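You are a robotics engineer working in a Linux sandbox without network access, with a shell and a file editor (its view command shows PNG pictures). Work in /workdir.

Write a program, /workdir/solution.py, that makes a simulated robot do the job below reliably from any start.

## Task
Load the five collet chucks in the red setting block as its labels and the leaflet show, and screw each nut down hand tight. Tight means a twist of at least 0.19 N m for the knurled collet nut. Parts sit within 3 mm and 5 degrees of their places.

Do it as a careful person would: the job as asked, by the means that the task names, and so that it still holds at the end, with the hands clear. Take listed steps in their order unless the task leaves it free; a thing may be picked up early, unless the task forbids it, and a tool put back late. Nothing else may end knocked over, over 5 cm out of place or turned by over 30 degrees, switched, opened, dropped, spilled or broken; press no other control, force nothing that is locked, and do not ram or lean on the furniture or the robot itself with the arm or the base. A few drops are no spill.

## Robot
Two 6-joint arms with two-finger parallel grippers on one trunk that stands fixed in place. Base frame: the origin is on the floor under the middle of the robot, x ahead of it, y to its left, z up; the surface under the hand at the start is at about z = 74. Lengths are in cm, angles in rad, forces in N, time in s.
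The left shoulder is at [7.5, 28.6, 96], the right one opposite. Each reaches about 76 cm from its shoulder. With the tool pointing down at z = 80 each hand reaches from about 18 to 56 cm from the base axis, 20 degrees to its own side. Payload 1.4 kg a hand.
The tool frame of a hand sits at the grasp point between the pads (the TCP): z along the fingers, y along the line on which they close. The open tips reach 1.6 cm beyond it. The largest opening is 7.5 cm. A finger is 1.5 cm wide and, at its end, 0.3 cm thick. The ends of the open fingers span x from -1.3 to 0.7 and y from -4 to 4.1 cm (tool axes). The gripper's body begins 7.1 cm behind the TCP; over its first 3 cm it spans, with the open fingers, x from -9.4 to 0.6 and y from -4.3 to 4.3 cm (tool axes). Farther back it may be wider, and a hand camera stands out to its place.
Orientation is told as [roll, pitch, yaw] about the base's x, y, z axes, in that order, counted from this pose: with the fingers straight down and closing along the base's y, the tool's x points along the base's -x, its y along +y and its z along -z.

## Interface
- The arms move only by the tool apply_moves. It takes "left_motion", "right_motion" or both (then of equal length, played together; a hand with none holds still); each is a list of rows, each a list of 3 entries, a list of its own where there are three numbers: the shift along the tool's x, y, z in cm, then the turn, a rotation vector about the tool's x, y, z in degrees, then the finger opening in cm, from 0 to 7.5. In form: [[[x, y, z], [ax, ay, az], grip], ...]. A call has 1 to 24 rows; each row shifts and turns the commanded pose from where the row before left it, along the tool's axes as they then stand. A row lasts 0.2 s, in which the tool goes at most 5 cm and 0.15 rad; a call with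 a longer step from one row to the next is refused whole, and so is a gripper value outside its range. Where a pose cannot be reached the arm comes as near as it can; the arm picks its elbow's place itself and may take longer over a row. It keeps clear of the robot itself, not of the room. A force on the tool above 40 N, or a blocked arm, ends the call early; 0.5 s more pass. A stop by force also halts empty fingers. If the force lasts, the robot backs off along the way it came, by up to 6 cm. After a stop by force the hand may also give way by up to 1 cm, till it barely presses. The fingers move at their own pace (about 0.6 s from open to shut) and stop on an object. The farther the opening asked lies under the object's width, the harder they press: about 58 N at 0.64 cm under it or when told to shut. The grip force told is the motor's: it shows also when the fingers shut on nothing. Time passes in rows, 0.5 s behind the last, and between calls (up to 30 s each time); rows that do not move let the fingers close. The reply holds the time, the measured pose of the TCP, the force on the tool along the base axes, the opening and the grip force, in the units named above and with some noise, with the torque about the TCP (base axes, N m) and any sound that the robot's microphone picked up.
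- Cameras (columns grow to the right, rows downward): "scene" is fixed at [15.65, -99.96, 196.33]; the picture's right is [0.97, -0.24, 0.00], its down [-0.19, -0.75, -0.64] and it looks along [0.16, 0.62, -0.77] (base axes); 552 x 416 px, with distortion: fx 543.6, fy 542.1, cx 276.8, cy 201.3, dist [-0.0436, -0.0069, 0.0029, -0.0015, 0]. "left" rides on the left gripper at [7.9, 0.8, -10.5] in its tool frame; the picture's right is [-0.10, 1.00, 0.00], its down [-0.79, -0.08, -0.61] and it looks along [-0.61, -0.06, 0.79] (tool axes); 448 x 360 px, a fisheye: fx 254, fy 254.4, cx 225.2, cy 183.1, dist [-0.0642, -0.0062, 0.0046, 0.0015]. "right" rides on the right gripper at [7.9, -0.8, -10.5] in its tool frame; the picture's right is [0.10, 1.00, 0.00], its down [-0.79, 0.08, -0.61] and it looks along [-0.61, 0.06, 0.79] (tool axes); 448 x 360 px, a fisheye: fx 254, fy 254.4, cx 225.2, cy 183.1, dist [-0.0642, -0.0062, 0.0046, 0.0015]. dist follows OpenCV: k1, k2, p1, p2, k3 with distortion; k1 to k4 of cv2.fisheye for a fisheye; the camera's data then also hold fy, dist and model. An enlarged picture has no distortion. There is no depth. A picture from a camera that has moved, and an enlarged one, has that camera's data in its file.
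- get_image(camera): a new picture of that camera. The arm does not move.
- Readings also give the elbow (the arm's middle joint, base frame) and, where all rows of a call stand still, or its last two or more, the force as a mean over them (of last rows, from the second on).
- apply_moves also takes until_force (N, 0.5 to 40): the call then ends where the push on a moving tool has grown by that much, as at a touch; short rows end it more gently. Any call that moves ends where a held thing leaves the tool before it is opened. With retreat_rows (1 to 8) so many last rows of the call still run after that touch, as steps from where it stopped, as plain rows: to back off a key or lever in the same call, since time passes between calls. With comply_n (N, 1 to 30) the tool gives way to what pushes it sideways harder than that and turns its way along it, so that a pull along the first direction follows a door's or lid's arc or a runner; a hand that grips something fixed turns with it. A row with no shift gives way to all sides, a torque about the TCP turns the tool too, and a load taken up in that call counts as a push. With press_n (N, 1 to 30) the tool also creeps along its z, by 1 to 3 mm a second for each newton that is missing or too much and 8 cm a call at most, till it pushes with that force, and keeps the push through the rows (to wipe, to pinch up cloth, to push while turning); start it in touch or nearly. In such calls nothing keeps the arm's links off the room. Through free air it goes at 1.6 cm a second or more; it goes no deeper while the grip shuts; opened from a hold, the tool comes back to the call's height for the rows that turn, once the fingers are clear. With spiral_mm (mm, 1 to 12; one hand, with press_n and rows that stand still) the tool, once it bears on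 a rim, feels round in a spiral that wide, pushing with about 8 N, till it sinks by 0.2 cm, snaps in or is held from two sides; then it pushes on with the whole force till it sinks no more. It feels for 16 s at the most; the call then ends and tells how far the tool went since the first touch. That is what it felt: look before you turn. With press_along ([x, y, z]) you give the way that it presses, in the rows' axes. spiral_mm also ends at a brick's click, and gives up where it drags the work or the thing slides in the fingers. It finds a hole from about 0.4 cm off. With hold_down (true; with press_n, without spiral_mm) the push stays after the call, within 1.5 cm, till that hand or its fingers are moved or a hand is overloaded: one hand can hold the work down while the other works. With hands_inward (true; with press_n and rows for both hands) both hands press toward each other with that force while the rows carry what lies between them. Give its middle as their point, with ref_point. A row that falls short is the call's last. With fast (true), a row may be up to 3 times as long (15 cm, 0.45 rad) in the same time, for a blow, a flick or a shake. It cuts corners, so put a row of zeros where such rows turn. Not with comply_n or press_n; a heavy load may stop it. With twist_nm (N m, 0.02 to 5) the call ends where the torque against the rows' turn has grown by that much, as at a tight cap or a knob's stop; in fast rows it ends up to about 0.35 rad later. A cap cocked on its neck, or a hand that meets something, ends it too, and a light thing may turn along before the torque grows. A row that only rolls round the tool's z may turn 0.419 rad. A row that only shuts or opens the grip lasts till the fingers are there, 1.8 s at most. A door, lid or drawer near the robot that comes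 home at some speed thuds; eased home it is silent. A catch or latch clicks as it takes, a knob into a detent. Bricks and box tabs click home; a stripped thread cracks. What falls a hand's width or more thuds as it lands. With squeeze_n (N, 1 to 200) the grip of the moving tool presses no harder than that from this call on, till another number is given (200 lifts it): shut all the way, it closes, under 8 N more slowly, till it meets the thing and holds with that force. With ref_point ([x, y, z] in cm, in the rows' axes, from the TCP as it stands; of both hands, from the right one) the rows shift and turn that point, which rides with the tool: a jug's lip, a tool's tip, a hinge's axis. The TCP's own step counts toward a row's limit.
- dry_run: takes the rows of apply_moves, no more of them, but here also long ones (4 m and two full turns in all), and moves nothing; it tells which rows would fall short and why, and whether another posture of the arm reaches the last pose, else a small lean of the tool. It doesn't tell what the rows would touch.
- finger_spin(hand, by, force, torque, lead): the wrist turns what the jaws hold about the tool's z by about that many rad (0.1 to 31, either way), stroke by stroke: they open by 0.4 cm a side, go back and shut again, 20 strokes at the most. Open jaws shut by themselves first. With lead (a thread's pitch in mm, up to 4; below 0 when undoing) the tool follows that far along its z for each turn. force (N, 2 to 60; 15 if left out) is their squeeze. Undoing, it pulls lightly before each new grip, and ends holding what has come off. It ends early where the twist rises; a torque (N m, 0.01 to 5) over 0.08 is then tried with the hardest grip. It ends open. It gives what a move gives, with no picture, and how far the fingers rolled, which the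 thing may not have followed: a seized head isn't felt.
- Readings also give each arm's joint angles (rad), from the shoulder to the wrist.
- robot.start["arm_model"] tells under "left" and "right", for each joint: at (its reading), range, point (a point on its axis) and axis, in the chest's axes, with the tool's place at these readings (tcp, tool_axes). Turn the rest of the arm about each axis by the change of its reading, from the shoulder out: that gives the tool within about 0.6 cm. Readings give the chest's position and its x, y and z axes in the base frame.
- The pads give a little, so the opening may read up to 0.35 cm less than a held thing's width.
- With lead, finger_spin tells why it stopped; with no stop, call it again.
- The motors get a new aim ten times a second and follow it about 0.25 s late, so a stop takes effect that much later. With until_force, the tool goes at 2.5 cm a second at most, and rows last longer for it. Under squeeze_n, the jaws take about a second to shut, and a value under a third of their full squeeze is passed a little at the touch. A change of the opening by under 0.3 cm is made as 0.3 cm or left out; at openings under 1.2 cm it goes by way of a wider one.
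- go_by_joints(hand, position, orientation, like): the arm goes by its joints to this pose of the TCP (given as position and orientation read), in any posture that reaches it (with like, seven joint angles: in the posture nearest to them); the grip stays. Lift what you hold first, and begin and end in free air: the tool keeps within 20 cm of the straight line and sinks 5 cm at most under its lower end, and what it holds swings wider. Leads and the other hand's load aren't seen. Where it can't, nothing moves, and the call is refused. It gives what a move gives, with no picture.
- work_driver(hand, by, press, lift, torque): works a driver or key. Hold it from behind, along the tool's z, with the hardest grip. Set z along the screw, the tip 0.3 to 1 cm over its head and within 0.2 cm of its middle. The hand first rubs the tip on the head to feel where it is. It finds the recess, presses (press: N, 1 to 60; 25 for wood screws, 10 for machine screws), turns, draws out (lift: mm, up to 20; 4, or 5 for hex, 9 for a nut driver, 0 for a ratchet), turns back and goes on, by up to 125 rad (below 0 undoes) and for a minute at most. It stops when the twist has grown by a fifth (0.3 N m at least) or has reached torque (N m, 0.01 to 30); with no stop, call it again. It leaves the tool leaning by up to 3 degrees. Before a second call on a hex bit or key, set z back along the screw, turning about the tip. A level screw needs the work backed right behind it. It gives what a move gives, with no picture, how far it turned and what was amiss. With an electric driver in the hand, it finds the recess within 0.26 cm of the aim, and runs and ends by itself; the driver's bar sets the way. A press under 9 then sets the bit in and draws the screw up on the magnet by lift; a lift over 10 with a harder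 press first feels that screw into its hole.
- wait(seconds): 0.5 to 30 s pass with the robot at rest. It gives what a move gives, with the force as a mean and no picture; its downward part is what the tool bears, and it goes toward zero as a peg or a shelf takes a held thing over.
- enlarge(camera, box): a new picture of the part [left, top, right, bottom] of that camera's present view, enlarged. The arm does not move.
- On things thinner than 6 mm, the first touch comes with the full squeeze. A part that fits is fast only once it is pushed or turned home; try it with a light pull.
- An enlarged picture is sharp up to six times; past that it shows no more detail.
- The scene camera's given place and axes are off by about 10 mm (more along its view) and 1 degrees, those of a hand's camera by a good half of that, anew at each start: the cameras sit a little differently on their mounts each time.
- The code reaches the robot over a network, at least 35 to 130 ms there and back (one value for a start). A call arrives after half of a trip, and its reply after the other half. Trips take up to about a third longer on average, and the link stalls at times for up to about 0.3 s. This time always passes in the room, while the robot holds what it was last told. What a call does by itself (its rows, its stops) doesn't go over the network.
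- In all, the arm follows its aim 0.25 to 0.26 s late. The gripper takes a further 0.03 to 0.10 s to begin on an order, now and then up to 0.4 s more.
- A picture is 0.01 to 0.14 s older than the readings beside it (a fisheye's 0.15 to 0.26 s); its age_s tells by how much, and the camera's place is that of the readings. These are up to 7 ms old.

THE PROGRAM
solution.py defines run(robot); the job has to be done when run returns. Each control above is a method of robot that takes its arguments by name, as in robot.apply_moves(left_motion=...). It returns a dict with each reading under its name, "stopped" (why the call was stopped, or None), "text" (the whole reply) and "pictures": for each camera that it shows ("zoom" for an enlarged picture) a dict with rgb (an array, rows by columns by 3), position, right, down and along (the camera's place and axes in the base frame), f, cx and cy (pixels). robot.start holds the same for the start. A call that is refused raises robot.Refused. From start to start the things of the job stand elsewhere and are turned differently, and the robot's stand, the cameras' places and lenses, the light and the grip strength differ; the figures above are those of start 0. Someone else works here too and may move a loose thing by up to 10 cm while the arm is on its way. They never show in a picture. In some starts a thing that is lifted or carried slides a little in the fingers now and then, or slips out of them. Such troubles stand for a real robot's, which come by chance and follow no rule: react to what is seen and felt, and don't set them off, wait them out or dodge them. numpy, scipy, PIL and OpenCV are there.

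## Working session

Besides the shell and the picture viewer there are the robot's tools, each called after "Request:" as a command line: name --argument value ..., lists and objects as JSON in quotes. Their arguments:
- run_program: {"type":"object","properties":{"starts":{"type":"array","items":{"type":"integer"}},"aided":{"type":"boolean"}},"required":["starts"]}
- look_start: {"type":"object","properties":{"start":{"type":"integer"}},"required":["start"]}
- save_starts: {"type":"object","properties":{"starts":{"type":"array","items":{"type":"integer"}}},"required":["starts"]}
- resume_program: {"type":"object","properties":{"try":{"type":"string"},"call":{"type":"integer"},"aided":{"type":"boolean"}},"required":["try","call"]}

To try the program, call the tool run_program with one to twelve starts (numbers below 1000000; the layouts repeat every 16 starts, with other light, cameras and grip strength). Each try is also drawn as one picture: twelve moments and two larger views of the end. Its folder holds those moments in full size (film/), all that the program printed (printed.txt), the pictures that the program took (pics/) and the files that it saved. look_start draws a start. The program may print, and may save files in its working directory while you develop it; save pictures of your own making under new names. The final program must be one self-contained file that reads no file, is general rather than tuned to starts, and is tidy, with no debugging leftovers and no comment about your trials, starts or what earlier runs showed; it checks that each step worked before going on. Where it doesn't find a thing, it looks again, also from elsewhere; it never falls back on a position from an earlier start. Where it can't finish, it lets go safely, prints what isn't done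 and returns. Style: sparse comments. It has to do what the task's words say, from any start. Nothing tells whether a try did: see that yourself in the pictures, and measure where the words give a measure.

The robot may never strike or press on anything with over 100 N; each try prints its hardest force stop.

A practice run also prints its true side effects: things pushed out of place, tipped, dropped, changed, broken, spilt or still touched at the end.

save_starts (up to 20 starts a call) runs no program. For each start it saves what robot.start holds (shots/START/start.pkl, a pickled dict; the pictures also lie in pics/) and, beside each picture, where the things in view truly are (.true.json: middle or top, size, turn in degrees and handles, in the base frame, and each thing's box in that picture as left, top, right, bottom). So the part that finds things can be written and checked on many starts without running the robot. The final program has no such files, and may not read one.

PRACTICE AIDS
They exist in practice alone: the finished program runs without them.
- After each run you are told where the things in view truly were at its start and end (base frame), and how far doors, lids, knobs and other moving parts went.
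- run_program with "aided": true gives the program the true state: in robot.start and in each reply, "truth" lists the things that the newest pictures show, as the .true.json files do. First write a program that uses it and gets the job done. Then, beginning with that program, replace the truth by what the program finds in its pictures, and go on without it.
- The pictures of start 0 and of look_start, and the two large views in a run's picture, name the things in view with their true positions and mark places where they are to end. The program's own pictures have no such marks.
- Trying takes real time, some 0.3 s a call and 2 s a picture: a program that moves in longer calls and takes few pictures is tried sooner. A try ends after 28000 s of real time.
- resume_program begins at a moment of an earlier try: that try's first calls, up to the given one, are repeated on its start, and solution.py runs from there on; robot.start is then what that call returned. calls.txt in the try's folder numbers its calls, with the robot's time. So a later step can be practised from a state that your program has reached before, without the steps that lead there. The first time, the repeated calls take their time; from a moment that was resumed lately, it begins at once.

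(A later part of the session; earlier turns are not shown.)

View /tmp/a.png

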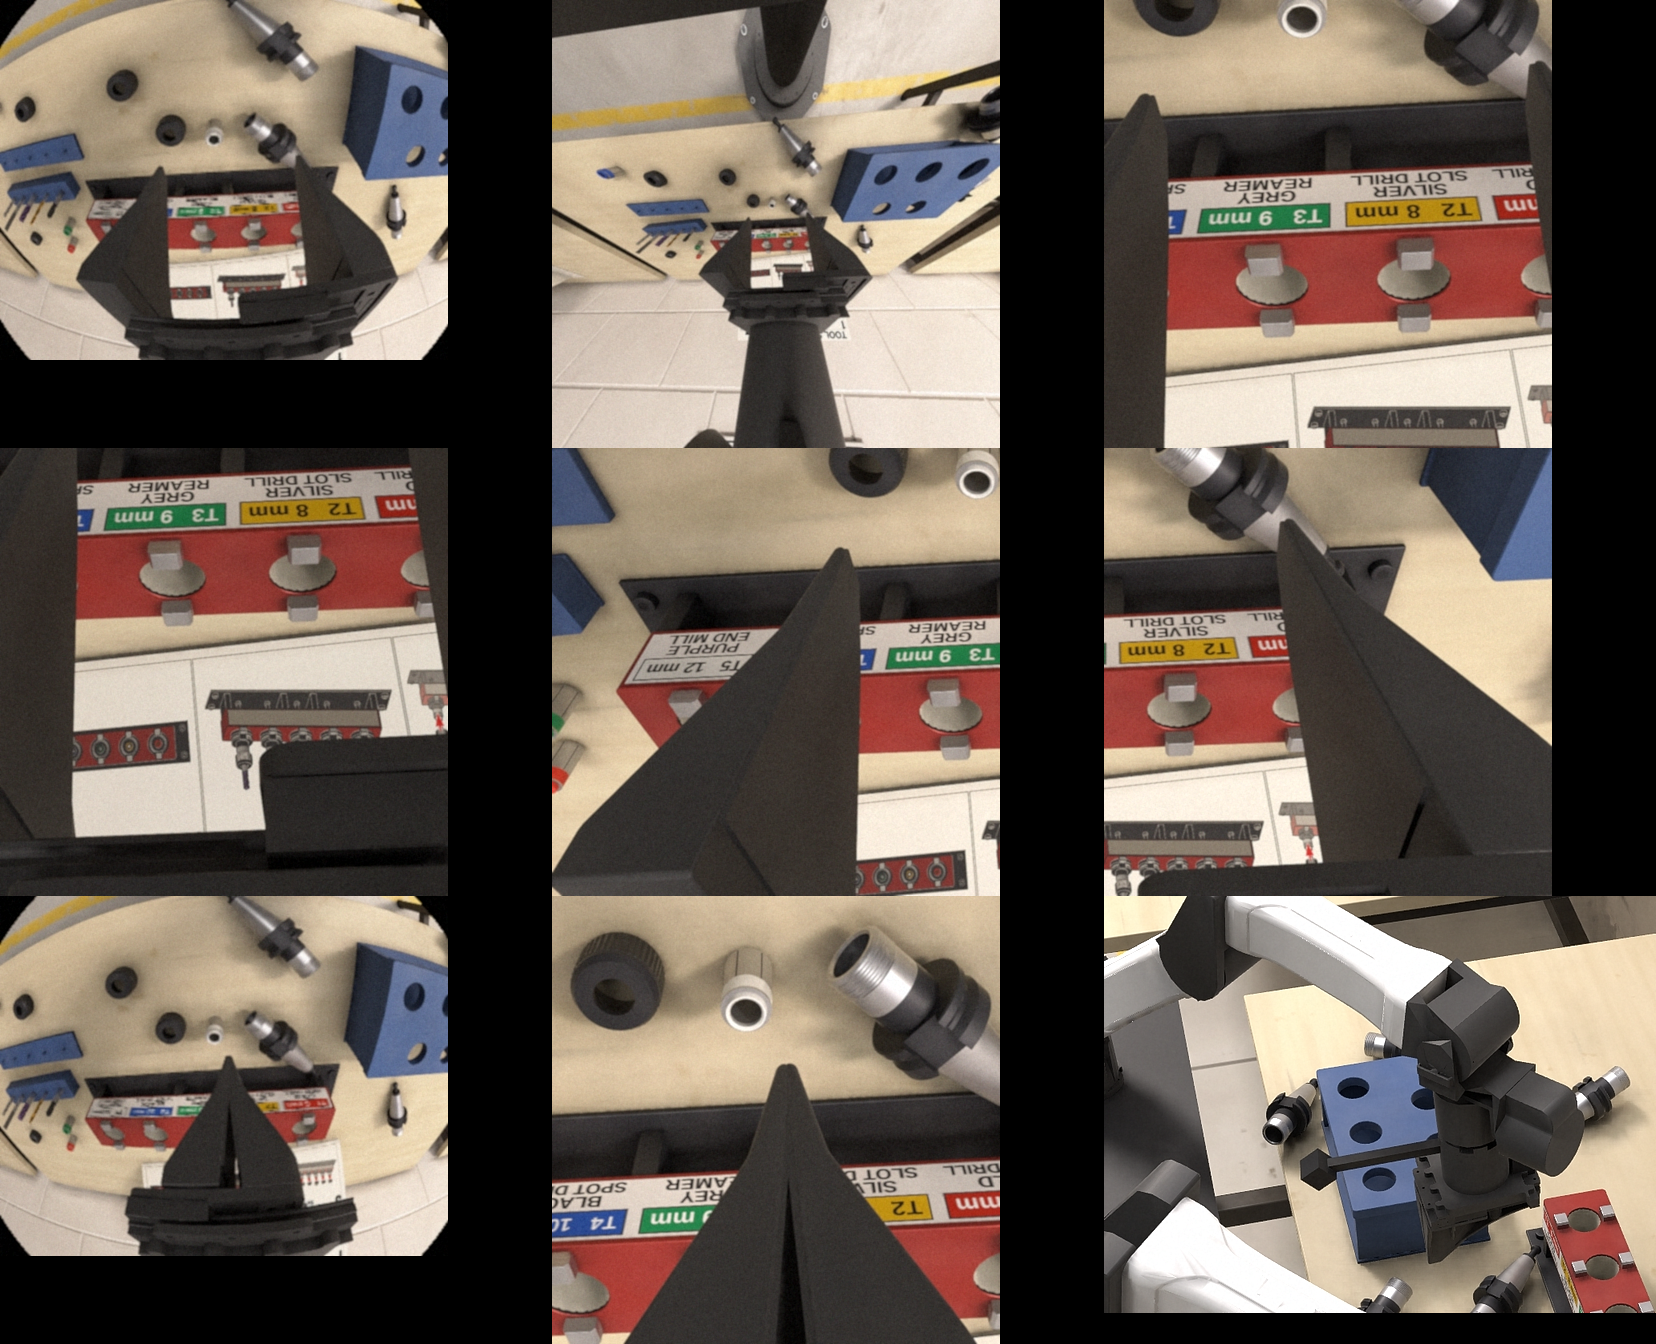

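```bash
mkdir -p /workdir/dev && cd /workdir/dev && cat > kin0.py <<'EOF'
import numpy as np
from scipy.spatial.transform import Rotation as Rot
DOWN=np.diag([-1.,1,-1])
def T(R=np.eye(3),p=(0,0,0)):
    M=np.eye(4);M[:3,:3]=R;M[:3,3]=p;return M
def rv(v): return Rot.from_rotvec(v).as_matrix()
def lg(R): return Rot.from_matrix(R).as_rotvec()
def read(r,h): return T(Rot.from_euler('xyz',r[h+'_orientation']).as_matrix()@DOWN,r[h+'_position'])
L1,L2,L3,BEND=26.4,25.224,7.39,0.2402
TIP=np.array([4.34,0,16.66])
LO=np.array([-2.58,-1.53,0.035,-1.535,-1.535,-2.059]);HI=np.array([2.58,2.05,3.05,1.535,1.535,2.059])
SIDE={'left':1,'right':-1}
def myq(r,h):
    q=r[h+'_joint angles'];s=SIDE[h]
    return np.array([-s*q[0],q[1],q[3],q[4],s*(q[5]-np.pi/2),-s*q[6]])
def Rz(a): return rv([0,0,a])
def Ry(a): return rv([0,a,0])
def Rx(a): return rv([a,0,0])
def fk(q,h):
    A=Rz(q[0]);p=np.array([6,30.*SIDE[h],96])+A@[2,0,0]
    p=p+A@Ry(q[1])@[0,0,L1]
    p=p+A@Ry(q[1]+q[2]-BEND)@[0,0,L2]
    B=A@Ry(q[1]+q[2]+q[3]);p=p+B@[0,0,L3]
    R=B@Rx(-q[4])@Rz(q[5])
    return T(R,p+R@TIP)
def ik(M,h):
    R=M[:3,:3];w=M[:3,3]-R@TIP-[6,30.*SIDE[h],96]
    az=np.arctan2(w[1],w[0]);Q=Rz(-az)@R
    q4=np.arcsin(np.clip(Q[1,2],-1,1));pit=np.arctan2(Q[0,2],Q[2,2])%(2*np.pi)
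    q5=np.arctan2(Q[1,0],Q[1,1])
    r=np.hypot(w[0],w[1])-2-L3*np.sin(pit);z=w[2]-L3*np.cos(pit)
    c=(r*r+z*z-L1*L1-L2*L2)/(2*L1*L2)
    if abs(c)>1: return None
    e=np.arccos(c);q1=np.arctan2(r,z)-np.arctan2(L2*np.sin(e),L1+L2*c)
    return np.array([az,q1,e+BEND,pit-q1-e-BEND,q4,q5])
def ok(q,m=0.05): return q is not None and np.all(q>LO+m) and np.all(q<HI-m) and q[2]>BEND+0.25
def rows_between(poses,grip):
    out=[]
    for A,B in zip(poses[:-1],poses[1:]):
        D=np.linalg.inv(A)@B
        out.append([D[:3,3].tolist(),np.degrees(lg(D[:3,:3])).tolist(),grip])
    return out
def joint_path(q0,q1,h,step=4.0,turn=0.12):
    for n in range(1,200):
        P=[fk(q0+(q1-q0)*t,h) for t in np.linspace(0,1,n+1)]
        D=[np.linalg.inv(a)@b for a,b in zip(P[:-1],P[1:])]
        if max(np.linalg.norm(d[:3,3]) for d in D)<step and max(np.linalg.norm(lg(d[:3,:3])) for d in D)<turn: return P
EOF
python3 - <<'EOF'
import sys,pickle
sys.path.insert(0,'/workdir/dev')
from kin0 import *
np.set_printoptions(precision=3,suppress=True)
for s in range(0,16,3):
    d=pickle.load(open(f'/workdir/shots/{s}/start.pkl','rb'))
    for h in SIDE:
        q=myq(d,h);M=read(d,h);F=fk(q,h);D=np.linalg.inv(M)@F
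        print(s,h,q,D[:3,3],lg(D[:3,:3]),ik(M,h)-q)
EOF
```

```text
0 left [-0.74   0.239  1.504  1.395  0.003 -0.738] [-0.096 -0.032  0.028] [-0.001  0.    -0.   ] [-0.001 -0.004  0.004 -0.001 -0.001 -0.001]
0 right [-0.726  0.061  1.717  1.356 -0.012 -0.724] [-0.064 -0.027  0.015] [0. 0. 0.] [-0.001 -0.003  0.002  0.     0.    -0.001]
3 left [-0.822  0.408  1.278  1.454  0.003 -0.817] [-0.015  0.009  0.017] [-0.001  0.002  0.   ] [-0.001 -0.002  0.002 -0.002  0.    -0.001]
3 right [0.108 0.003 1.772 1.363 0.005 0.108] [-0.035 -0.     0.025] [-0.     0.001  0.   ] [ 0.    -0.002  0.001  0.    -0.     0.   ]
6 left [-0.749  0.253  1.487  1.4    0.005 -0.745] [-0.078 -0.018  0.011] [ 0.    -0.002 -0.   ] [-0.001 -0.001  0.002  0.001 -0.001 -0.001]
6 right [-0.674  0.072  1.7    1.36  -0.01  -0.672] [-0.014 -0.042  0.019] [-0.    -0.     0.002] [ 0.001 -0.002  0.001  0.001 -0.    -0.001]
9 left [-0.833  0.428  1.248  1.459 -0.011 -0.827] [-0.022 -0.034  0.01 ] [ 0.002 -0.     0.003] [-0.    -0.    -0.     0.002  0.001 -0.003]
9 right [0.15  0.07  1.539 1.529 0.004 0.148] [-0.053  0.024  0.007] [-0.  0. -0.] [-0.    -0.002  0.002  0.    -0.    -0.   ]
12 left [-0.707  0.175  1.497  1.47  -0.002 -0.703] [-0.062  0.     0.022] [-0.001  0.     0.001] [-0.001 -0.003  0.002 -0.    -0.    -0.002]
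12 right [-0.543  0.075  1.712  1.346 -0.012 -0.541] [-0.097  0.023  0.011] [-0.001 -0.001  0.   ] [-0.002 -0.002  0.002  0.    -0.001 -0.002]
15 left [-0.752  0.265  1.473  1.417  0.005 -0.75 ] [-0.067 -0.002 -0.008] [ 0.001 -0.001 -0.001] [-0.002 -0.001  0.001  0.001  0.    -0.001]
15 right [0.267 0.211 1.541 1.389 0.004 0.265] [-0.037  0.016 -0.014] [-0.001  0.    -0.002] [ 0.    -0.002  0.003 -0.001 -0.001  0.002]
```

```bash
cd /workdir && cat > solution.py <<'EOF'
import sys,time,pickle,os
sys.path.insert(0,'/workdir/dev')
from kin0 import *
PTS=np.array([[0,4,1.6],[0,-4,1.6],[-9.4,4.3,-7],[-9.4,-4.3,-7],[10,0,-9],[-4.3,0,-17]])
def safe(q,h):
    M=fk(q,h);P=PTS@M[:3,:3].T+M[:3,3]
    return P[:,2].min()>88.5 and P[:,0].max()<60 and P[:,0].min()>12
def run(robot):
    t0=time.time()
    rng=np.random.default_rng(1)
    st={'r':robot.start};log=[]
    def go(h,q,grip=7.5):
        P=joint_path(ik(read(st['r'],h),h),q,h)
        rows=rows_between(P,grip)
        for i in range(0,len(rows),24):
            st['r']=robot.apply_moves(**{h+'_motion':rows[i:i+24]})
            if st['r']['stopped']: print('stopped',st['r']['stopped'])
        st['r']=robot.wait(seconds=0.5)
    park=lambda h:np.array([0.6*SIDE[h],-0.2,1.7,1.3,0,0])
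    go('right',park('right'))
    for h in ['left','right']:
        n=0
        while n<36:
            s=SIDE[h]
            p=[rng.uniform(25,56),s*rng.uniform(-12,45),rng.uniform(90,104)]
            R=Rz(rng.uniform(-1.2,1.2))@Ry(rng.uniform(-0.9,0.35))@Rx(rng.uniform(-0.5,0.5))@DOWN
            M=T(R,p);q=ik(M,h)
            if not ok(q,0.1): continue
            q0=ik(read(st['r'],h),h)
            if not all(safe(q0+(q-q0)*t,h) for t in np.linspace(0.1,1,12)): continue
            c=M@[7.9,0,-10.5,1];a=R@[-0.35,0,0.94]
            if a[2]>-0.35: continue
            hit=c[:3]+a*(78-c[2])/a[2]
            if not(35<hit[0]<75 and abs(hit[1]-s*5)<38): continue
            go(h,q);r=st['r']
            a=robot.get_image(camera=h)['pictures'][h]
            b=robot.enlarge(camera=h,box=[104,20,344,260])['pictures']['zoom']
            log.append(dict(h=h,cmd=M,r={k:v for k,v in r.items() if k!='pictures'},raw=a,zoom=b));n+=1
            D=np.linalg.inv(M)@read(r,h)
            print(h,n,np.round(D[:3,3],2),np.round(np.degrees(lg(D[:3,:3])),1),r[h+'_mean force'],r[h+'_torque'],'t',r['clock'],round(time.time()-t0))
        go(h,park(h))
    pickle.dump(log,open('log.pkl','wb'))
    print('real',time.time()-t0, time.ctime(t0))
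EOF
```

```text
(no output)
```

Request:
run_program --starts '[0,1,2,3]'

```text
start 0: the program ran to its end; ended at 301 s after 294 calls; force stops 0; side effects: none; picture: runs/004_start0/film.png
truly, at the start (base frame, cm): collet chuck middle [26.6, 31.9, 75.9], turned -30.0 degrees; red collet middle [63.2, -41.4, 75.8], turned 23.0 degrees; gold twist drill middle [47.3, -37.4, 79.0], turned -86.0 degrees; collet chuck middle [41.9, 37.4, 76.2], turned -117.0 degrees; yellow collet middle [57.3, -30.6, 74.9], turned 61.0 degrees; silver slot drill middle [48.1, -49.3, 78.0], turned -86.0 degrees; collet chuck middle [42.7, 0.8, 76.2], turned -44.0 degrees; green collet middle [56.8, -38.1, 75.8], turned -51.0 degrees; grey reamer middle [47.9, -45.3, 79.6], turned -86.0 degrees; collet chuck middle [28.1, -1.7, 75.9], turned 134.0 degrees; blue collet middle [29.9, -43.1, 75.8], turned -128.0 degrees; black spot drill middle [47.0, -33.4, 78.4], turned -86.0 degrees; collet chuck middle [57.0, 24.5, 75.9], turned 113.0 degrees; white collet middle [39.8, -7.7, 75.8], turned -10.0 degrees; purple end mill middle [47.6, -41.4, 78.5], turned -86.0 degrees; knurled collet nut middle [61.3, -29.7, 75.1], turned -138.0 degrees
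truly, at the end (base frame, cm): collet chuck middle [26.6, 31.9, 75.9], turned -30.0 degrees; red collet middle [63.2, -41.4, 75.8], turned 23.0 degrees; gold twist drill middle [47.3, -37.4, 79.0], turned -86.0 degrees; collet chuck middle [41.9, 37.4, 76.2], turned -117.0 degrees; yellow collet middle [57.3, -30.6, 74.9], turned 61.0 degrees; silver slot drill middle [48.1, -49.3, 78.0], turned -86.0 degrees; collet chuck middle [42.7, 0.8, 76.2], turned -44.0 degrees; green collet middle [56.8, -38.1, 75.8], turned -51.0 degrees; grey reamer middle [47.9, -45.3, 79.6], turned -86.0 degrees; collet chuck middle [28.1, -1.7, 75.9], turned 134.0 degrees; blue collet middle [29.9, -43.1, 75.8], turned -128.0 degrees; black spot drill middle [47.0, -33.4, 78.4], turned -86.0 degrees; collet chuck middle [57.0, 24.5, 75.9], turned 113.0 degrees; white collet middle [39.8, -7.7, 75.8], turned -10.0 degrees; purple end mill middle [47.6, -41.4, 78.5], turned -86.0 degrees; knurled collet nut middle [61.3, -29.7, 75.1], turned -138.0 degrees
.7 330
right 12 [ 0.17  0.52 -0.31] [-1.1 -0.2 -0.6] [-1.27, 0.33, -0.85] [0.02, -0.03, 0.02] t 194.6 339
right 13 [-0.28  0.14 -0.16] [-0.1 -0.1  0.4] [0.9, 0.1, 1.03] [-0.02, -0.01, -0.04] t 197.7 346
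right 14 [ 0.39 -0.23 -0.32] [-0.   0.7 -0.1] [-0.63, -2.54, -1.03] [0.01, 0.05, -0.01] t 202.1 353
right 15 [-0.1  -0.22 -0.03] [ 0.7 -0.2  0.3] [1.51, 0.93, 0.57] [-0.06, -0.04, -0.02] t 207.3 361
right 16 [-0.15 -0.16 -0.05] [0.3 0.6 0. ] [1.95, 0.26, 0.97] [-0.07, -0.02, 0.02] t 211.2 368
right 17 [ 0.25 -0.12  0.09] [-0.4  0.2 -0.7] [-2.33, 1.04, -0.54] [-0.08, -0.01, 0.04] t 216.0 375
right 18 [-0.18 -0.15  0.  ] [-0.3  0.1  1.3] [1.09, -0.83, 0.91] [-0.01, 0.02, -0.03] t 221.7 386
right 19 [ 0.08  0.29 -0.13] [-0.3 -0.8 -0.8] [-2.26, 0.44, -1.01] [0.01, -0.03, 0.02] t 225.9 392
right 20 [-0.22  0.06  0.12] [0.3 0.3 0. ] [-2.09, -1.71, -1.47] [0.06, -0.02, 0.0] t 229.7 398
right 21 [-0.2   0.08 -0.28] [-0.4 -1.1  0.5] [0.42, 0.34, 0.73] [-0.06, -0.01, -0.02] t 233.2 405
right 22 [0.22 0.12 0.02] [-0.5  1.2  0.1] [1.71, 0.33, 1.08] [0.03, 0.03, -0.01] t 237.4 412
right 23 [-0.18 -0.09 -0.19] [-0.4 -0.5 -0.5] [-0.9, -1.78, -0.47] [-0.02, 0.01, 0.03] t 241.5 418
right 24 [0.01 0.25 0.45] [0.5 0.3 0.2] [1.03, 0.8, -0.19] [-0.01, -0.01, -0.06] t 245.7 425
right 25 [-0.15 -0.08 -0.17] [ 0.   0.8 -0.1] [2.07, 0.58, 0.7] [-0.03, 0.03, 0.02] t 249.8 432
right 26 [-0.1   0.16 -0.16] [ 0.7 -0.2 -0.2] [-2.31, -0.05, -1.22] [0.01, -0.05, -0.07] t 254.8 440
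right 27 [-0.03 -0.12 -0.12] [-0.4 -0.  -0.1] [-3.14, -1.46, -0.72] [-0.03, -0.01, 0.03] t 258.7 446
right 28 [ 0.2  -0.01  0.3 ] [-0.1  0.6  0.5] [1.81, 1.55, 0.49] [0.05, 0.0, 0.01] t 262.0 452
right 29 [ 0.03 -0.02  0.1 ] [-0.1  0.1 -0.4] [0.27, -0.42, -0.98] [0.01, 0.04, 0.01] t 266.0 457
right 30 [-0.23  0.1  -0.15] [0.5 0.1 0.1] [0.72, 0.83, 0.16] [-0.05, -0.02, -0.02] t 271.3 465
right 31 [-0.06 -0.25  0.11] [ 0.  -0.2 -0.3] [1.15, 0.06, 0.33] [-0.01, 0.01, -0.04] t 275.9 472
right 32 [ 0.02 -0.16 -0.26] [-0.6  0.  -0.2] [-1.76, -0.63, -0.43] [0.0, -0.02, 0.02] t 281.2 478
right 33 [-0.08  0.21  0.12] [-0.4  0.5  0.4] [-2.63, -2.92, -1.14] [0.04, 0.06, -0.01] t 286.4 485
right 34 [-0.54  0.03  0.13] [ 0.5 -0.6 -0.8] [2.59, 0.64, 0.78] [0.0, -0.04, -0.02] t 290.6 491
right 35 [ 0.09 -0.16 -0.11] [0.3 0.7 0.2] [2.6, 0.04, 0.55] [0.01, -0.02, 0.03] t 294.5 496
right 36 [ 0.2   0.13 -0.15] [ 0.1 -0.7  0.4] [-1.95, 0.55, -1.48] [-0.02, -0.02, -0.04] t 297.7 501
real 504.27433943748474 Fri Dec 25 08:34:53 2026

start 1: the program ran to its end; ended at 287 s after 294 calls; force stops 0; side effects: none; picture: runs/004_start1/film.png
truly, at the start (base frame, cm): collet chuck middle [40.3, 26.1, 75.9], turned 63.0 degrees; red collet middle [62.5, -8.8, 75.8], turned 78.0 degrees; gold twist drill middle [50.5, -19.2, 79.0], turned -101.0 degrees; collet chuck middle [32.7, 33.1, 81.0], turned -13.0 degrees; yellow collet middle [45.3, -23.6, 75.0], turned -90.0 degrees; silver slot drill middle [48.2, -31.0, 78.0], turned -101.0 degrees; collet chuck middle [26.4, 20.1, 76.2], turned -147.0 degrees; green collet middle [60.6, -3.5, 75.8], turned -149.0 degrees; grey reamer middle [49.0, -27.1, 79.6], turned -101.0 degrees; collet chuck middle [38.2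, 59.5, 76.2], turned -86.0 degrees; blue collet middle [34.0, -7.9, 75.8], turned -33.0 degrees; black spot drill middle [51.3, -15.3, 78.4], turned -101.0 degrees; collet chuck middle [52.2, 38.2, 76.2], turned 8.0 degrees; white collet middle [26.6, -18.7, 75.8], turned 159.0 degrees; purple end mill middle [49.8, -23.1, 78.5], turned -101.0 degrees; knurled collet nut middle [37.3, 16.2, 75.1], turned 150.0 degrees
truly, at the end (base frame, cm): collet chuck middle [40.3, 26.1, 75.9], turned 63.0 degrees; red collet middle [62.5, -8.8, 75.8], turned 78.0 degrees; gold twist drill middle [50.5, -19.2, 79.0], turned -101.0 degrees; collet chuck middle [32.7, 33.1, 81.0], turned -13.0 degrees; yellow collet middle [45.3, -23.6, 75.0], turned -90.0 degrees; silver slot drill middle [48.2, -31.0, 78.0], turned -101.0 degrees; collet chuck middle [26.4, 20.1, 76.2], turned -147.0 degrees; green collet middle [60.6, -3.5, 75.8], turned -149.0 degrees; grey reamer middle [49.0, -27.1, 79.6], turned -101.0 degrees; collet chuck middle [38.2, 59.5, 76.2], turned -86.0 degrees; blue collet middle [34.0, -7.9, 75.8], turned -33.0 degrees; black spot drill middle [51.3, -15.3, 78.4], turned -101.0 degrees; collet chuck middle [52.2, 38.2, 76.2], turned 8.0 degrees; white collet middle [26.6, -18.7, 75.8], turned 159.0 degrees; purple end mill middle [49.8, -23.1, 78.5], turned -101.0 degrees; knurled collet nut middle [37.3, 16.2, 75.1], turned 150.0 degrees
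5, -0.47] [-0.01, 0.05, -0.02] t 180.4 323
right 12 [ 0.15  0.34 -0.34] [-1.1 -0.2 -0.5] [-1.79, 0.15, -1.08] [-0.04, -0.02, 0.02] t 185.0 330
right 13 [-0.22  0.06  0.08] [ 0.1 -0.5  0.4] [1.73, 0.16, 1.03] [-0.01, -0.01, 0.0] t 187.8 336
right 14 [ 0.1  -0.26 -0.41] [-0.4  0.8 -0. ] [0.25, 1.3, 0.61] [-0.02, 0.04, 0.02] t 191.9 342
right 15 [-0.05 -0.   -0.34] [0.4 0.1 0.3] [1.17, 0.75, 0.51] [-0.02, -0.01, -0.01] t 196.9 352
right 16 [-0.14 -0.21 -0.02] [ 0.4  0.4 -0.1] [0.75, -0.16, 0.97] [-0.03, 0.01, 0.02] t 200.6 358
right 17 [0.17 0.   0.15] [-0.2  0.3 -0.6] [-2.92, 1.05, -0.62] [0.0, -0.04, 0.01] t 205.2 366
right 18 [-0.07 -0.02  0.06] [0.1 0.  0.7] [1.29, -0.65, 0.85] [0.0, 0.03, 0.01] t 210.7 374
right 19 [0.13 0.33 0.02] [-0.3 -0.4 -0.5] [-2.17, 0.33, -0.75] [0.07, -0.04, 0.04] t 214.7 381
right 20 [-0.28  0.03 -0.04] [0.1 0.2 0.3] [-2.51, -1.71, -1.32] [0.0, 0.02, 0.02] t 218.4 388
right 21 [-0.23  0.06 -0.15] [ 0.1 -0.9  0.3] [0.58, 0.25, 0.54] [-0.04, 0.0, 0.01] t 221.7 394
right 22 [ 0.15 -0.12 -0.07] [-0.8  1.1  0.3] [1.73, 0.05, 0.72] [0.05, 0.08, 0.01] t 225.7 400
right 23 [ 0.33 -0.19 -0.  ] [-0.3 -0.4 -0.4] [-1.19, -2.49, -0.9] [0.0, 0.02, 0.03] t 229.7 406
right 24 [-0.34  0.09  0.06] [0.4 0.1 0.2] [1.97, 0.92, 0.46] [-0.01, -0.02, 0.01] t 233.7 414
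right 25 [ 0.11 -0.12 -0.25] [-0.1  0.6 -0.6] [1.87, 0.69, 0.69] [-0.01, 0.07, 0.02] t 237.5 420
right 26 [-0.12 -0.1  -0.19] [ 1.1 -0.3  0.2] [-2.44, 0.09, -1.03] [0.0, -0.05, -0.02] t 242.4 427
right 27 [ 0.21 -0.03 -0.3 ] [-0.4  0.1 -0.2] [-3.67, -1.38, -0.8] [0.03, -0.02, -0.01] t 246.1 433
right 28 [ 0.07 -0.04  0.36] [-0.   0.8  0.2] [0.67, 0.72, -0.24] [0.02, 0.03, 0.0] t 249.1 440
right 29 [0.06 0.11 0.16] [-0.2 -0.3  0.1] [0.22, -0.99, -0.96] [0.02, 0.03, 0.0] t 252.9 446
right 30 [-0.03  0.2  -0.1 ] [0.3 0.4 0.2] [-0.05, 0.41, 0.03] [-0.03, 0.04, -0.03] t 258.0 453
right 31 [-0.05 -0.33  0.51] [ 0.1 -0.4 -0.1] [0.85, -0.1, -0.13] [0.0, 0.02, -0.07] t 262.6 461
right 32 [ 0.32 -0.06 -0.27] [-0.3  0.4 -0.1] [-1.93, -0.6, 0.19] [0.03, -0.01, 0.01] t 267.7 468
right 33 [-0.    0.09  0.14] [-0.1  0.3  0.4] [-2.58, -2.89, -0.93] [0.04, 0.03, 0.04] t 272.8 475
right 34 [-0.38 -0.26 -0.01] [ 0.5 -0.7 -0.8] [2.27, 0.46, 0.07] [-0.04, -0.06, 0.0] t 276.9 481
right 35 [0.12 0.   0.01] [0.5 0.4 0.4] [1.68, 0.04, 0.09] [0.0, 0.05, 0.0] t 280.5 486
right 36 [ 0.28 -0.13 -0.18] [ 0.1 -0.1  0.2] [-1.04, 0.29, -0.68] [0.02, 0.02, -0.01] t 283.6 491
real 493.378048658371 Fri Dec 25 08:34:52 2026

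start 2: the program ran to its end; ended at 274 s after 294 calls; force stops 0; side effects: none; picture: runs/004_start2/film.png
truly, at the start (base frame, cm): collet chuck middle [32.7, 13.2, 75.9], turned 29.0 degrees; red collet middle [40.0, -41.4, 75.8], turned 147.0 degrees; gold twist drill middle [55.1, -32.9, 79.0], turned -96.0 degrees; collet chuck middle [53.9, 46.0, 76.2], turned -139.0 degrees; yellow collet middle [41.2, -9.5, 75.8], turned 38.0 degrees; silver slot drill middle [53.9, -44.8, 78.0], turned -96.0 degrees; collet chuck middle [38.2, -0.7, 76.2], turned 51.0 degrees; green collet middle [58.1, -23.4, 75.8], turned -38.0 degrees; grey reamer middle [54.3, -40.8, 79.6], turned -96.0 degrees; collet chuck middle [57.8, 27.8, 76.2], turned 80.0 degrees; blue collet middle [35.3, -36.8, 75.8], turned 50.0 degrees; black spot drill middle [55.5, -28.9, 78.4], turned -96.0 degrees; collet chuck middle [43.9, 17.7, 76.0], turned -70.0 degrees; white collet middle [68.7, -32.0, 75.8], turned -135.0 degrees; purple end mill middle [54.7, -36.9, 78.5], turned -96.0 degrees; knurled collet nut middle [70.6, -8.8, 75.1], turned -5.0 degrees
truly, at the end (base frame, cm): collet chuck middle [32.7, 13.2, 75.9], turned 29.0 degrees; red collet middle [40.0, -41.4, 75.8], turned 147.0 degrees; gold twist drill middle [55.1, -32.9, 79.0], turned -96.0 degrees; collet chuck middle [53.9, 46.0, 76.2], turned -139.0 degrees; yellow collet middle [41.2, -9.5, 75.8], turned 38.0 degrees; silver slot drill middle [53.9, -44.8, 78.0], turned -96.0 degrees; collet chuck middle [38.2, -0.7, 76.2], turned 51.0 degrees; green collet middle [58.1, -23.4, 75.8], turned -38.0 degrees; grey reamer middle [54.3, -40.8, 79.6], turned -96.0 degrees; collet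 chuck middle [57.8, 27.8, 76.2], turned 80.0 degrees; blue collet middle [35.3, -36.8, 75.8], turned 50.0 degrees; black spot drill middle [55.5, -28.9, 78.4], turned -96.0 degrees; collet chuck middle [43.9, 17.7, 76.0], turned -70.0 degrees; white collet middle [68.7, -32.0, 75.8], turned -135.0 degrees; purple end mill middle [54.7, -36.9, 78.5], turned -96.0 degrees; knurled collet nut middle [70.6, -8.8, 75.1], turned -5.0 degrees
 172.4 312
right 12 [ 0.14  0.69 -0.45] [-0.8 -0.2 -0.6] [-1.82, 0.38, -1.12] [0.0, -0.01, 0.03] t 176.9 319
right 13 [-0.32  0.14 -0.01] [ 0.1 -0.2  0.4] [0.74, 0.72, 0.32] [-0.04, -0.01, 0.01] t 179.6 324
right 14 [ 0.18 -0.25 -0.29] [-0.3  0.8  0. ] [0.54, 1.67, 1.1] [0.0, 0.02, 0.0] t 183.7 331
right 15 [ 0.03  0.11 -0.39] [ 1.1 -0.1  0.8] [0.63, 0.22, 0.44] [0.0, -0.05, -0.02] t 188.6 339
right 16 [ 0.04 -0.16 -0.13] [-0.2  0.9 -0.2] [1.81, 0.5, 0.76] [-0.06, 0.01, 0.01] t 192.1 345
right 17 [ 0.13 -0.12  0.24] [-0.3 -0.  -0.5] [-2.3, 0.58, -0.17] [-0.07, -0.01, 0.02] t 196.6 353
right 18 [-0.27 -0.16 -0.13] [-0.1 -0.   1. ] [-0.35, 0.72, 0.58] [0.0, 0.03, -0.03] t 201.8 362
right 19 [ 0.02  0.24 -0.05] [-0.4 -0.3 -0.5] [-2.06, 0.41, -0.99] [0.02, -0.04, 0.02] t 205.7 369
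right 20 [ 0.03 -0.01 -0.04] [-0.2  0.1 -0.1] [-2.42, -1.87, -1.76] [0.04, -0.02, 0.07] t 209.2 375
right 21 [-0.31 -0.18 -0.05] [ 0.1 -1.   0.8] [-1.74, 0.22, 0.29] [-0.05, -0.04, 0.0] t 212.5 382
right 22 [-0.05  0.12  0.09] [-0.8  1.1  0.5] [1.75, -0.09, 1.15] [0.02, 0.05, -0.02] t 216.4 388
right 23 [ 0.25 -0.19 -0.33] [-0.2 -0.1 -0.6] [-0.9, -2.25, -0.68] [-0.03, 0.02, 0.04] t 220.1 395
right 24 [-0.26  0.07  0.28] [ 0.8 -0.2  0.3] [2.49, 1.35, 0.34] [-0.05, -0.01, -0.02] t 223.9 402
right 25 [-0.01  0.11 -0.17] [ 0.2  1.1 -0. ] [1.78, 0.48, 0.62] [0.02, 0.07, 0.03] t 227.7 408
right 26 [ 0.05  0.17 -0.2 ] [ 0.8 -0.4 -0.4] [-2.38, -0.07, -0.98] [0.01, -0.05, 0.01] t 232.4 415
right 27 [ 0.01 -0.14 -0.1 ] [-0.7  0.2 -0.2] [-3.85, -1.72, -0.72] [0.02, -0.02, 0.06] t 235.9 422
right 28 [ 0.15 -0.09  0.35] [0.  1.  0.7] [2.17, 2.05, 0.47] [0.0, 0.03, -0.01] t 238.7 428
right 29 [-0.12  0.07 -0.08] [-0.  -0.6 -0.3] [-0.1, -2.37, -1.47] [0.04, 0.02, 0.02] t 242.2 433
right 30 [ 0.01  0.1  -0.11] [0.3 0.3 0.5] [0.85, 0.75, 0.98] [-0.02, 0.03, -0.07] t 247.1 441
right 31 [-0.11 -0.28  0.35] [ 0.1 -0.3 -0.6] [1.75, -0.61, 0.66] [-0.03, -0.03, -0.05] t 251.4 449
right 32 [ 0.12  0.05 -0.21] [-0.5  0.4 -0.3] [-1.87, -0.54, 0.1] [0.03, -0.01, 0.02] t 256.3 455
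right 33 [-0.11 -0.1  -0.1 ] [-0.2  0.4  0.7] [-2.11, -2.81, -1.29] [0.01, 0.01, -0.01] t 261.2 463
right 34 [-0.31  0.08  0.3 ] [ 0.5 -0.7 -1. ] [2.3, 0.61, 0.61] [-0.04, -0.06, 0.03] t 265.0 469
right 35 [ 0.02 -0.17  0.01] [0.6 0.6 0.4] [2.15, 0.06, 0.56] [-0.02, 0.03, 0.04] t 268.5 474
right 36 [ 0.3 -0.  -0.1] [-0.3 -1.1  0.4] [-2.28, 0.66, -1.82] [-0.05, -0.02, -0.04] t 271.4 478
real 481.12349128723145 Fri Dec 25 08:34:57 2026

start 3: the program ran to its end; ended at 281 s after 294 calls; force stops 0; side effects: none; picture: runs/004_start3/film.png
truly, at the start (base frame, cm): collet chuck middle [26.7, 31.7, 76.0], turned -135.0 degrees; red collet middle [38.2, -12.6, 75.8], turned -85.0 degrees; gold twist drill middle [49.3, -35.2, 79.0], turned -83.0 degrees; collet chuck middle [52.7, 25.1, 76.2], turned -159.0 degrees; yellow collet middle [51.0, -60.1, 75.8], turned -54.0 degrees; silver slot drill middle [50.8, -47.1, 78.0], turned -83.0 degrees; collet chuck middle [45.0, 8.5, 76.2], turned 1.0 degrees; green collet middle [33.0, -45.8, 75.8], turned 70.0 degrees; grey reamer middle [50.3, -43.1, 79.6], turned -83.0 degrees; collet chuck middle [49.8, 42.7, 76.0], turned 80.0 degrees; blue collet middle [43.5, -10.2, 75.8], turned 174.0 degrees; black spot drill middle [48.8, -31.2, 78.4], turned -83.0 degrees; collet chuck middle [39.0, -2.8, 76.2], turned 90.0 degrees; white collet middle [28.1, -38.9, 75.8], turned -102.0 degrees; purple end mill middle [49.8, -39.2, 78.5], turned -83.0 degrees; knurled collet nut middle [38.1, 1.6, 75.1], turned 79.0 degrees
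truly, at the end (base frame, cm): collet chuck middle [26.7, 31.7, 76.0], turned -135.0 degrees; red collet middle [38.2, -12.6, 75.8], turned -85.0 degrees; gold twist drill middle [49.3, -35.2, 79.0], turned -83.0 degrees; collet chuck middle [52.7, 25.1, 76.2], turned -159.0 degrees; yellow collet middle [51.0, -60.1, 75.8], turned -54.0 degrees; silver slot drill middle [50.8, -47.1, 78.0], turned -83.0 degrees; collet chuck middle [45.0, 8.5, 76.2], turned 1.0 degrees; green collet middle [33.0, -45.8, 75.8], turned 70.0 degrees; grey reamer middle [50.3, -43.1, 79.6], turned -83.0 degrees; collet chuck middle [49.8, 42.7, 76.0], turned 80.0 degrees; blue collet middle [43.5, -10.2, 75.8], turned 174.0 degrees; black spot drill middle [48.8, -31.2, 78.4], turned -83.0 degrees; collet chuck middle [39.0, -2.8, 76.2], turned 90.0 degrees; white collet middle [28.1, -38.9, 75.8], turned -102.0 degrees; purple end mill middle [49.8, -39.2, 78.5], turned -83.0 degrees; knurled collet nut middle [38.1, 1.6, 75.1], turned 79.0 degrees
06, 0.0] t 176.8 318
right 12 [ 0.03  0.39 -0.36] [-0.8 -0.2 -0.7] [-1.53, 0.36, -0.81] [0.0, -0.03, 0.0] t 181.4 326
right 13 [-0.17  0.09  0.1 ] [-0.  -0.3  0.5] [2.05, 0.14, 0.91] [-0.04, -0.03, -0.03] t 184.2 331
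right 14 [ 0.07 -0.06 -0.43] [-0.5  0.5  0.1] [0.61, 1.05, 0.89] [0.0, 0.05, 0.03] t 188.4 338
right 15 [-0.14 -0.08 -0.04] [ 0.6  0.3 -0.1] [1.91, 1.15, 0.55] [-0.04, 0.0, -0.05] t 193.4 346
right 16 [ 0.05 -0.26 -0.18] [0.5 0.4 0. ] [2.44, -0.01, 1.34] [-0.07, -0.01, -0.02] t 196.9 353
right 17 [0.33 0.01 0.27] [-0.3  0.1 -0.6] [-1.56, 0.7, -0.41] [-0.03, -0.07, 0.0] t 201.5 361
right 18 [-0.25 -0.12 -0.11] [-0.1 -0.3  1.4] [0.73, -1.34, 1.07] [0.01, 0.03, 0.01] t 206.9 370
right 19 [-0.13  0.32 -0.04] [-0.3 -0.9 -1.2] [-2.33, 0.63, -1.28] [0.02, -0.07, 0.05] t 210.9 376
right 20 [-0.49  0.04  0.13] [0.4 0.3 0.5] [-2.12, -1.69, -1.57] [0.04, -0.05, 0.06] t 214.5 383
right 21 [-0.1   0.29 -0.16] [-0.2 -1.1  0.5] [0.6, 0.37, 0.58] [-0.05, -0.01, 0.0] t 217.6 389
right 22 [ 0.17 -0.12  0.06] [-0.5  1.2  0.4] [1.55, -0.11, 1.24] [0.02, 0.05, 0.0] t 221.6 396
right 23 [ 0.21 -0.09 -0.21] [-0.5  0.1 -0.5] [-1.77, -3.13, -1.02] [0.04, 0.01, 0.07] t 225.4 402
right 24 [ 0.02  0.16 -0.01] [ 0.7 -0.3  0.3] [2.01, 1.08, 0.14] [-0.01, -0.05, 0.0] t 229.3 409
right 25 [-0.01 -0.19  0.05] [ 0.1  0.8 -0. ] [1.33, 0.2, 0.36] [-0.01, 0.07, 0.05] t 233.2 416
right 26 [-0.14  0.05 -0.13] [ 0.8 -0.3 -0.4] [-0.89, 0.12, -0.35] [-0.03, 0.02, -0.09] t 238.0 424
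right 27 [-0.01 -0.07 -0.1 ] [-0.3  0.1 -0.3] [-3.08, -1.15, -0.64] [0.03, -0.06, 0.08] t 241.6 430
right 28 [ 0.19 -0.01  0.32] [0.1 0.9 0.7] [0.23, -0.02, -0.3] [-0.02, 0.04, -0.03] t 244.7 436
right 29 [-0.02  0.01  0.03] [-0.3 -0.4 -0.3] [0.23, -1.65, -1.22] [-0.01, 0.0, 0.03] t 248.3 443
right 30 [-0.02  0.09 -0.14] [0.4 0.1 0. ] [1.04, 1.63, 1.07] [-0.04, 0.05, 0.03] t 253.3 450
right 31 [-0.01 -0.18  0.27] [-0.2 -0.2  0.1] [1.61, -0.49, 0.29] [-0.03, 0.01, -0.01] t 257.6 457
right 32 [ 0.26 -0.13 -0.15] [-0.3 -0.1 -0.3] [-1.76, -0.38, -0.33] [0.04, 0.02, 0.03] t 262.6 464
right 33 [ 0.01 -0.2   0.06] [0.  0.2 0.5] [-2.42, -3.23, -1.3] [0.03, 0.03, -0.02] t 267.6 471
right 34 [-0.23  0.17  0.29] [ 0.5 -0.1 -0.9] [2.22, 0.87, 0.54] [-0.03, -0.05, 0.01] t 271.6 477
right 35 [-0.09 -0.05 -0.1 ] [0.3 0.5 0.6] [2.19, 0.17, 0.35] [0.01, 0.06, 0.0] t 275.1 482
right 36 [ 0.17  0.09 -0.15] [ 0.  -0.5  0.2] [-1.91, 0.67, -1.91] [-0.01, -0.04, -0.03] t 278.1 487
real 489.28099274635315 Fri Dec 25 08:34:54 2026
```

```bash
cd /workdir; ls runs; tail -n 1 runs/*/printed.txt | cut -c1-200
```

```text
002_start0
003_start0
004_start0
004_start1
004_start2
004_start3
==> runs/002_start0/printed.txt <==
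[{'name': 'collet chuck', 'centre': [26.6, 31.9, 75.9], 'size': [4.6, 4.3, 12.5], 'yaw': -30.0, 'tilt': 77, 'foot_top_z': [72.4, 79.5]}, {'name': 'red collet', 'centre': [63.2, -41.4, 75.8], 'size': [

==> runs/003_start0/printed.txt <==
--- enl 0.77 s pics ['zoom'] stopped None

==> runs/004_start0/printed.txt <==
real 504.27433943748474 Fri Dec 25 08:34:53 2026

==> runs/004_start1/printed.txt <==
real 493.378048658371 Fri Dec 25 08:34:52 2026

==> runs/004_start2/printed.txt <==
real 481.12349128723145 Fri Dec 25 08:34:57 2026

==> runs/004_start3/printed.txt <==
real 489.28099274635315 Fri Dec 25 08:34:54 2026
```

```bash
cd /workdir
python3 - <<'EOF'
import pickle,numpy as np,cv2
L=pickle.load(open('/workdir/runs/004_start0/log.pkl','rb'))
ims=[L[i]['zoom']['rgb'] for i in [0,5,10,40,45,50]]
m=np.vstack([np.hstack(ims[:3]),np.hstack(ims[3:])])
cv2.imwrite('/tmp/a.png',m[:,:,::-1])
print({k:v for k,v in L[0]['zoom'].items() if k!='rgb'})
print(cv2.__version__, hasattr(cv2,'SIFT_create'))
import scipy;print(scipy.__version__,np.__version__)
EOF
```

```text
{'position': array([22.8 , 36.  , 96.67]), 'right': array([ 0.239 ,  0.971 , -0.0036]), 'down': array([ 0.1755, -0.0396,  0.9837]), 'along': array([ 0.955 , -0.2356, -0.1799]), 'f': 342.0, 'cx': 226.7, 'cy': 316.6, 'age_s': 0.206}
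4.12.0 True
1.16.1 2.3.5
```

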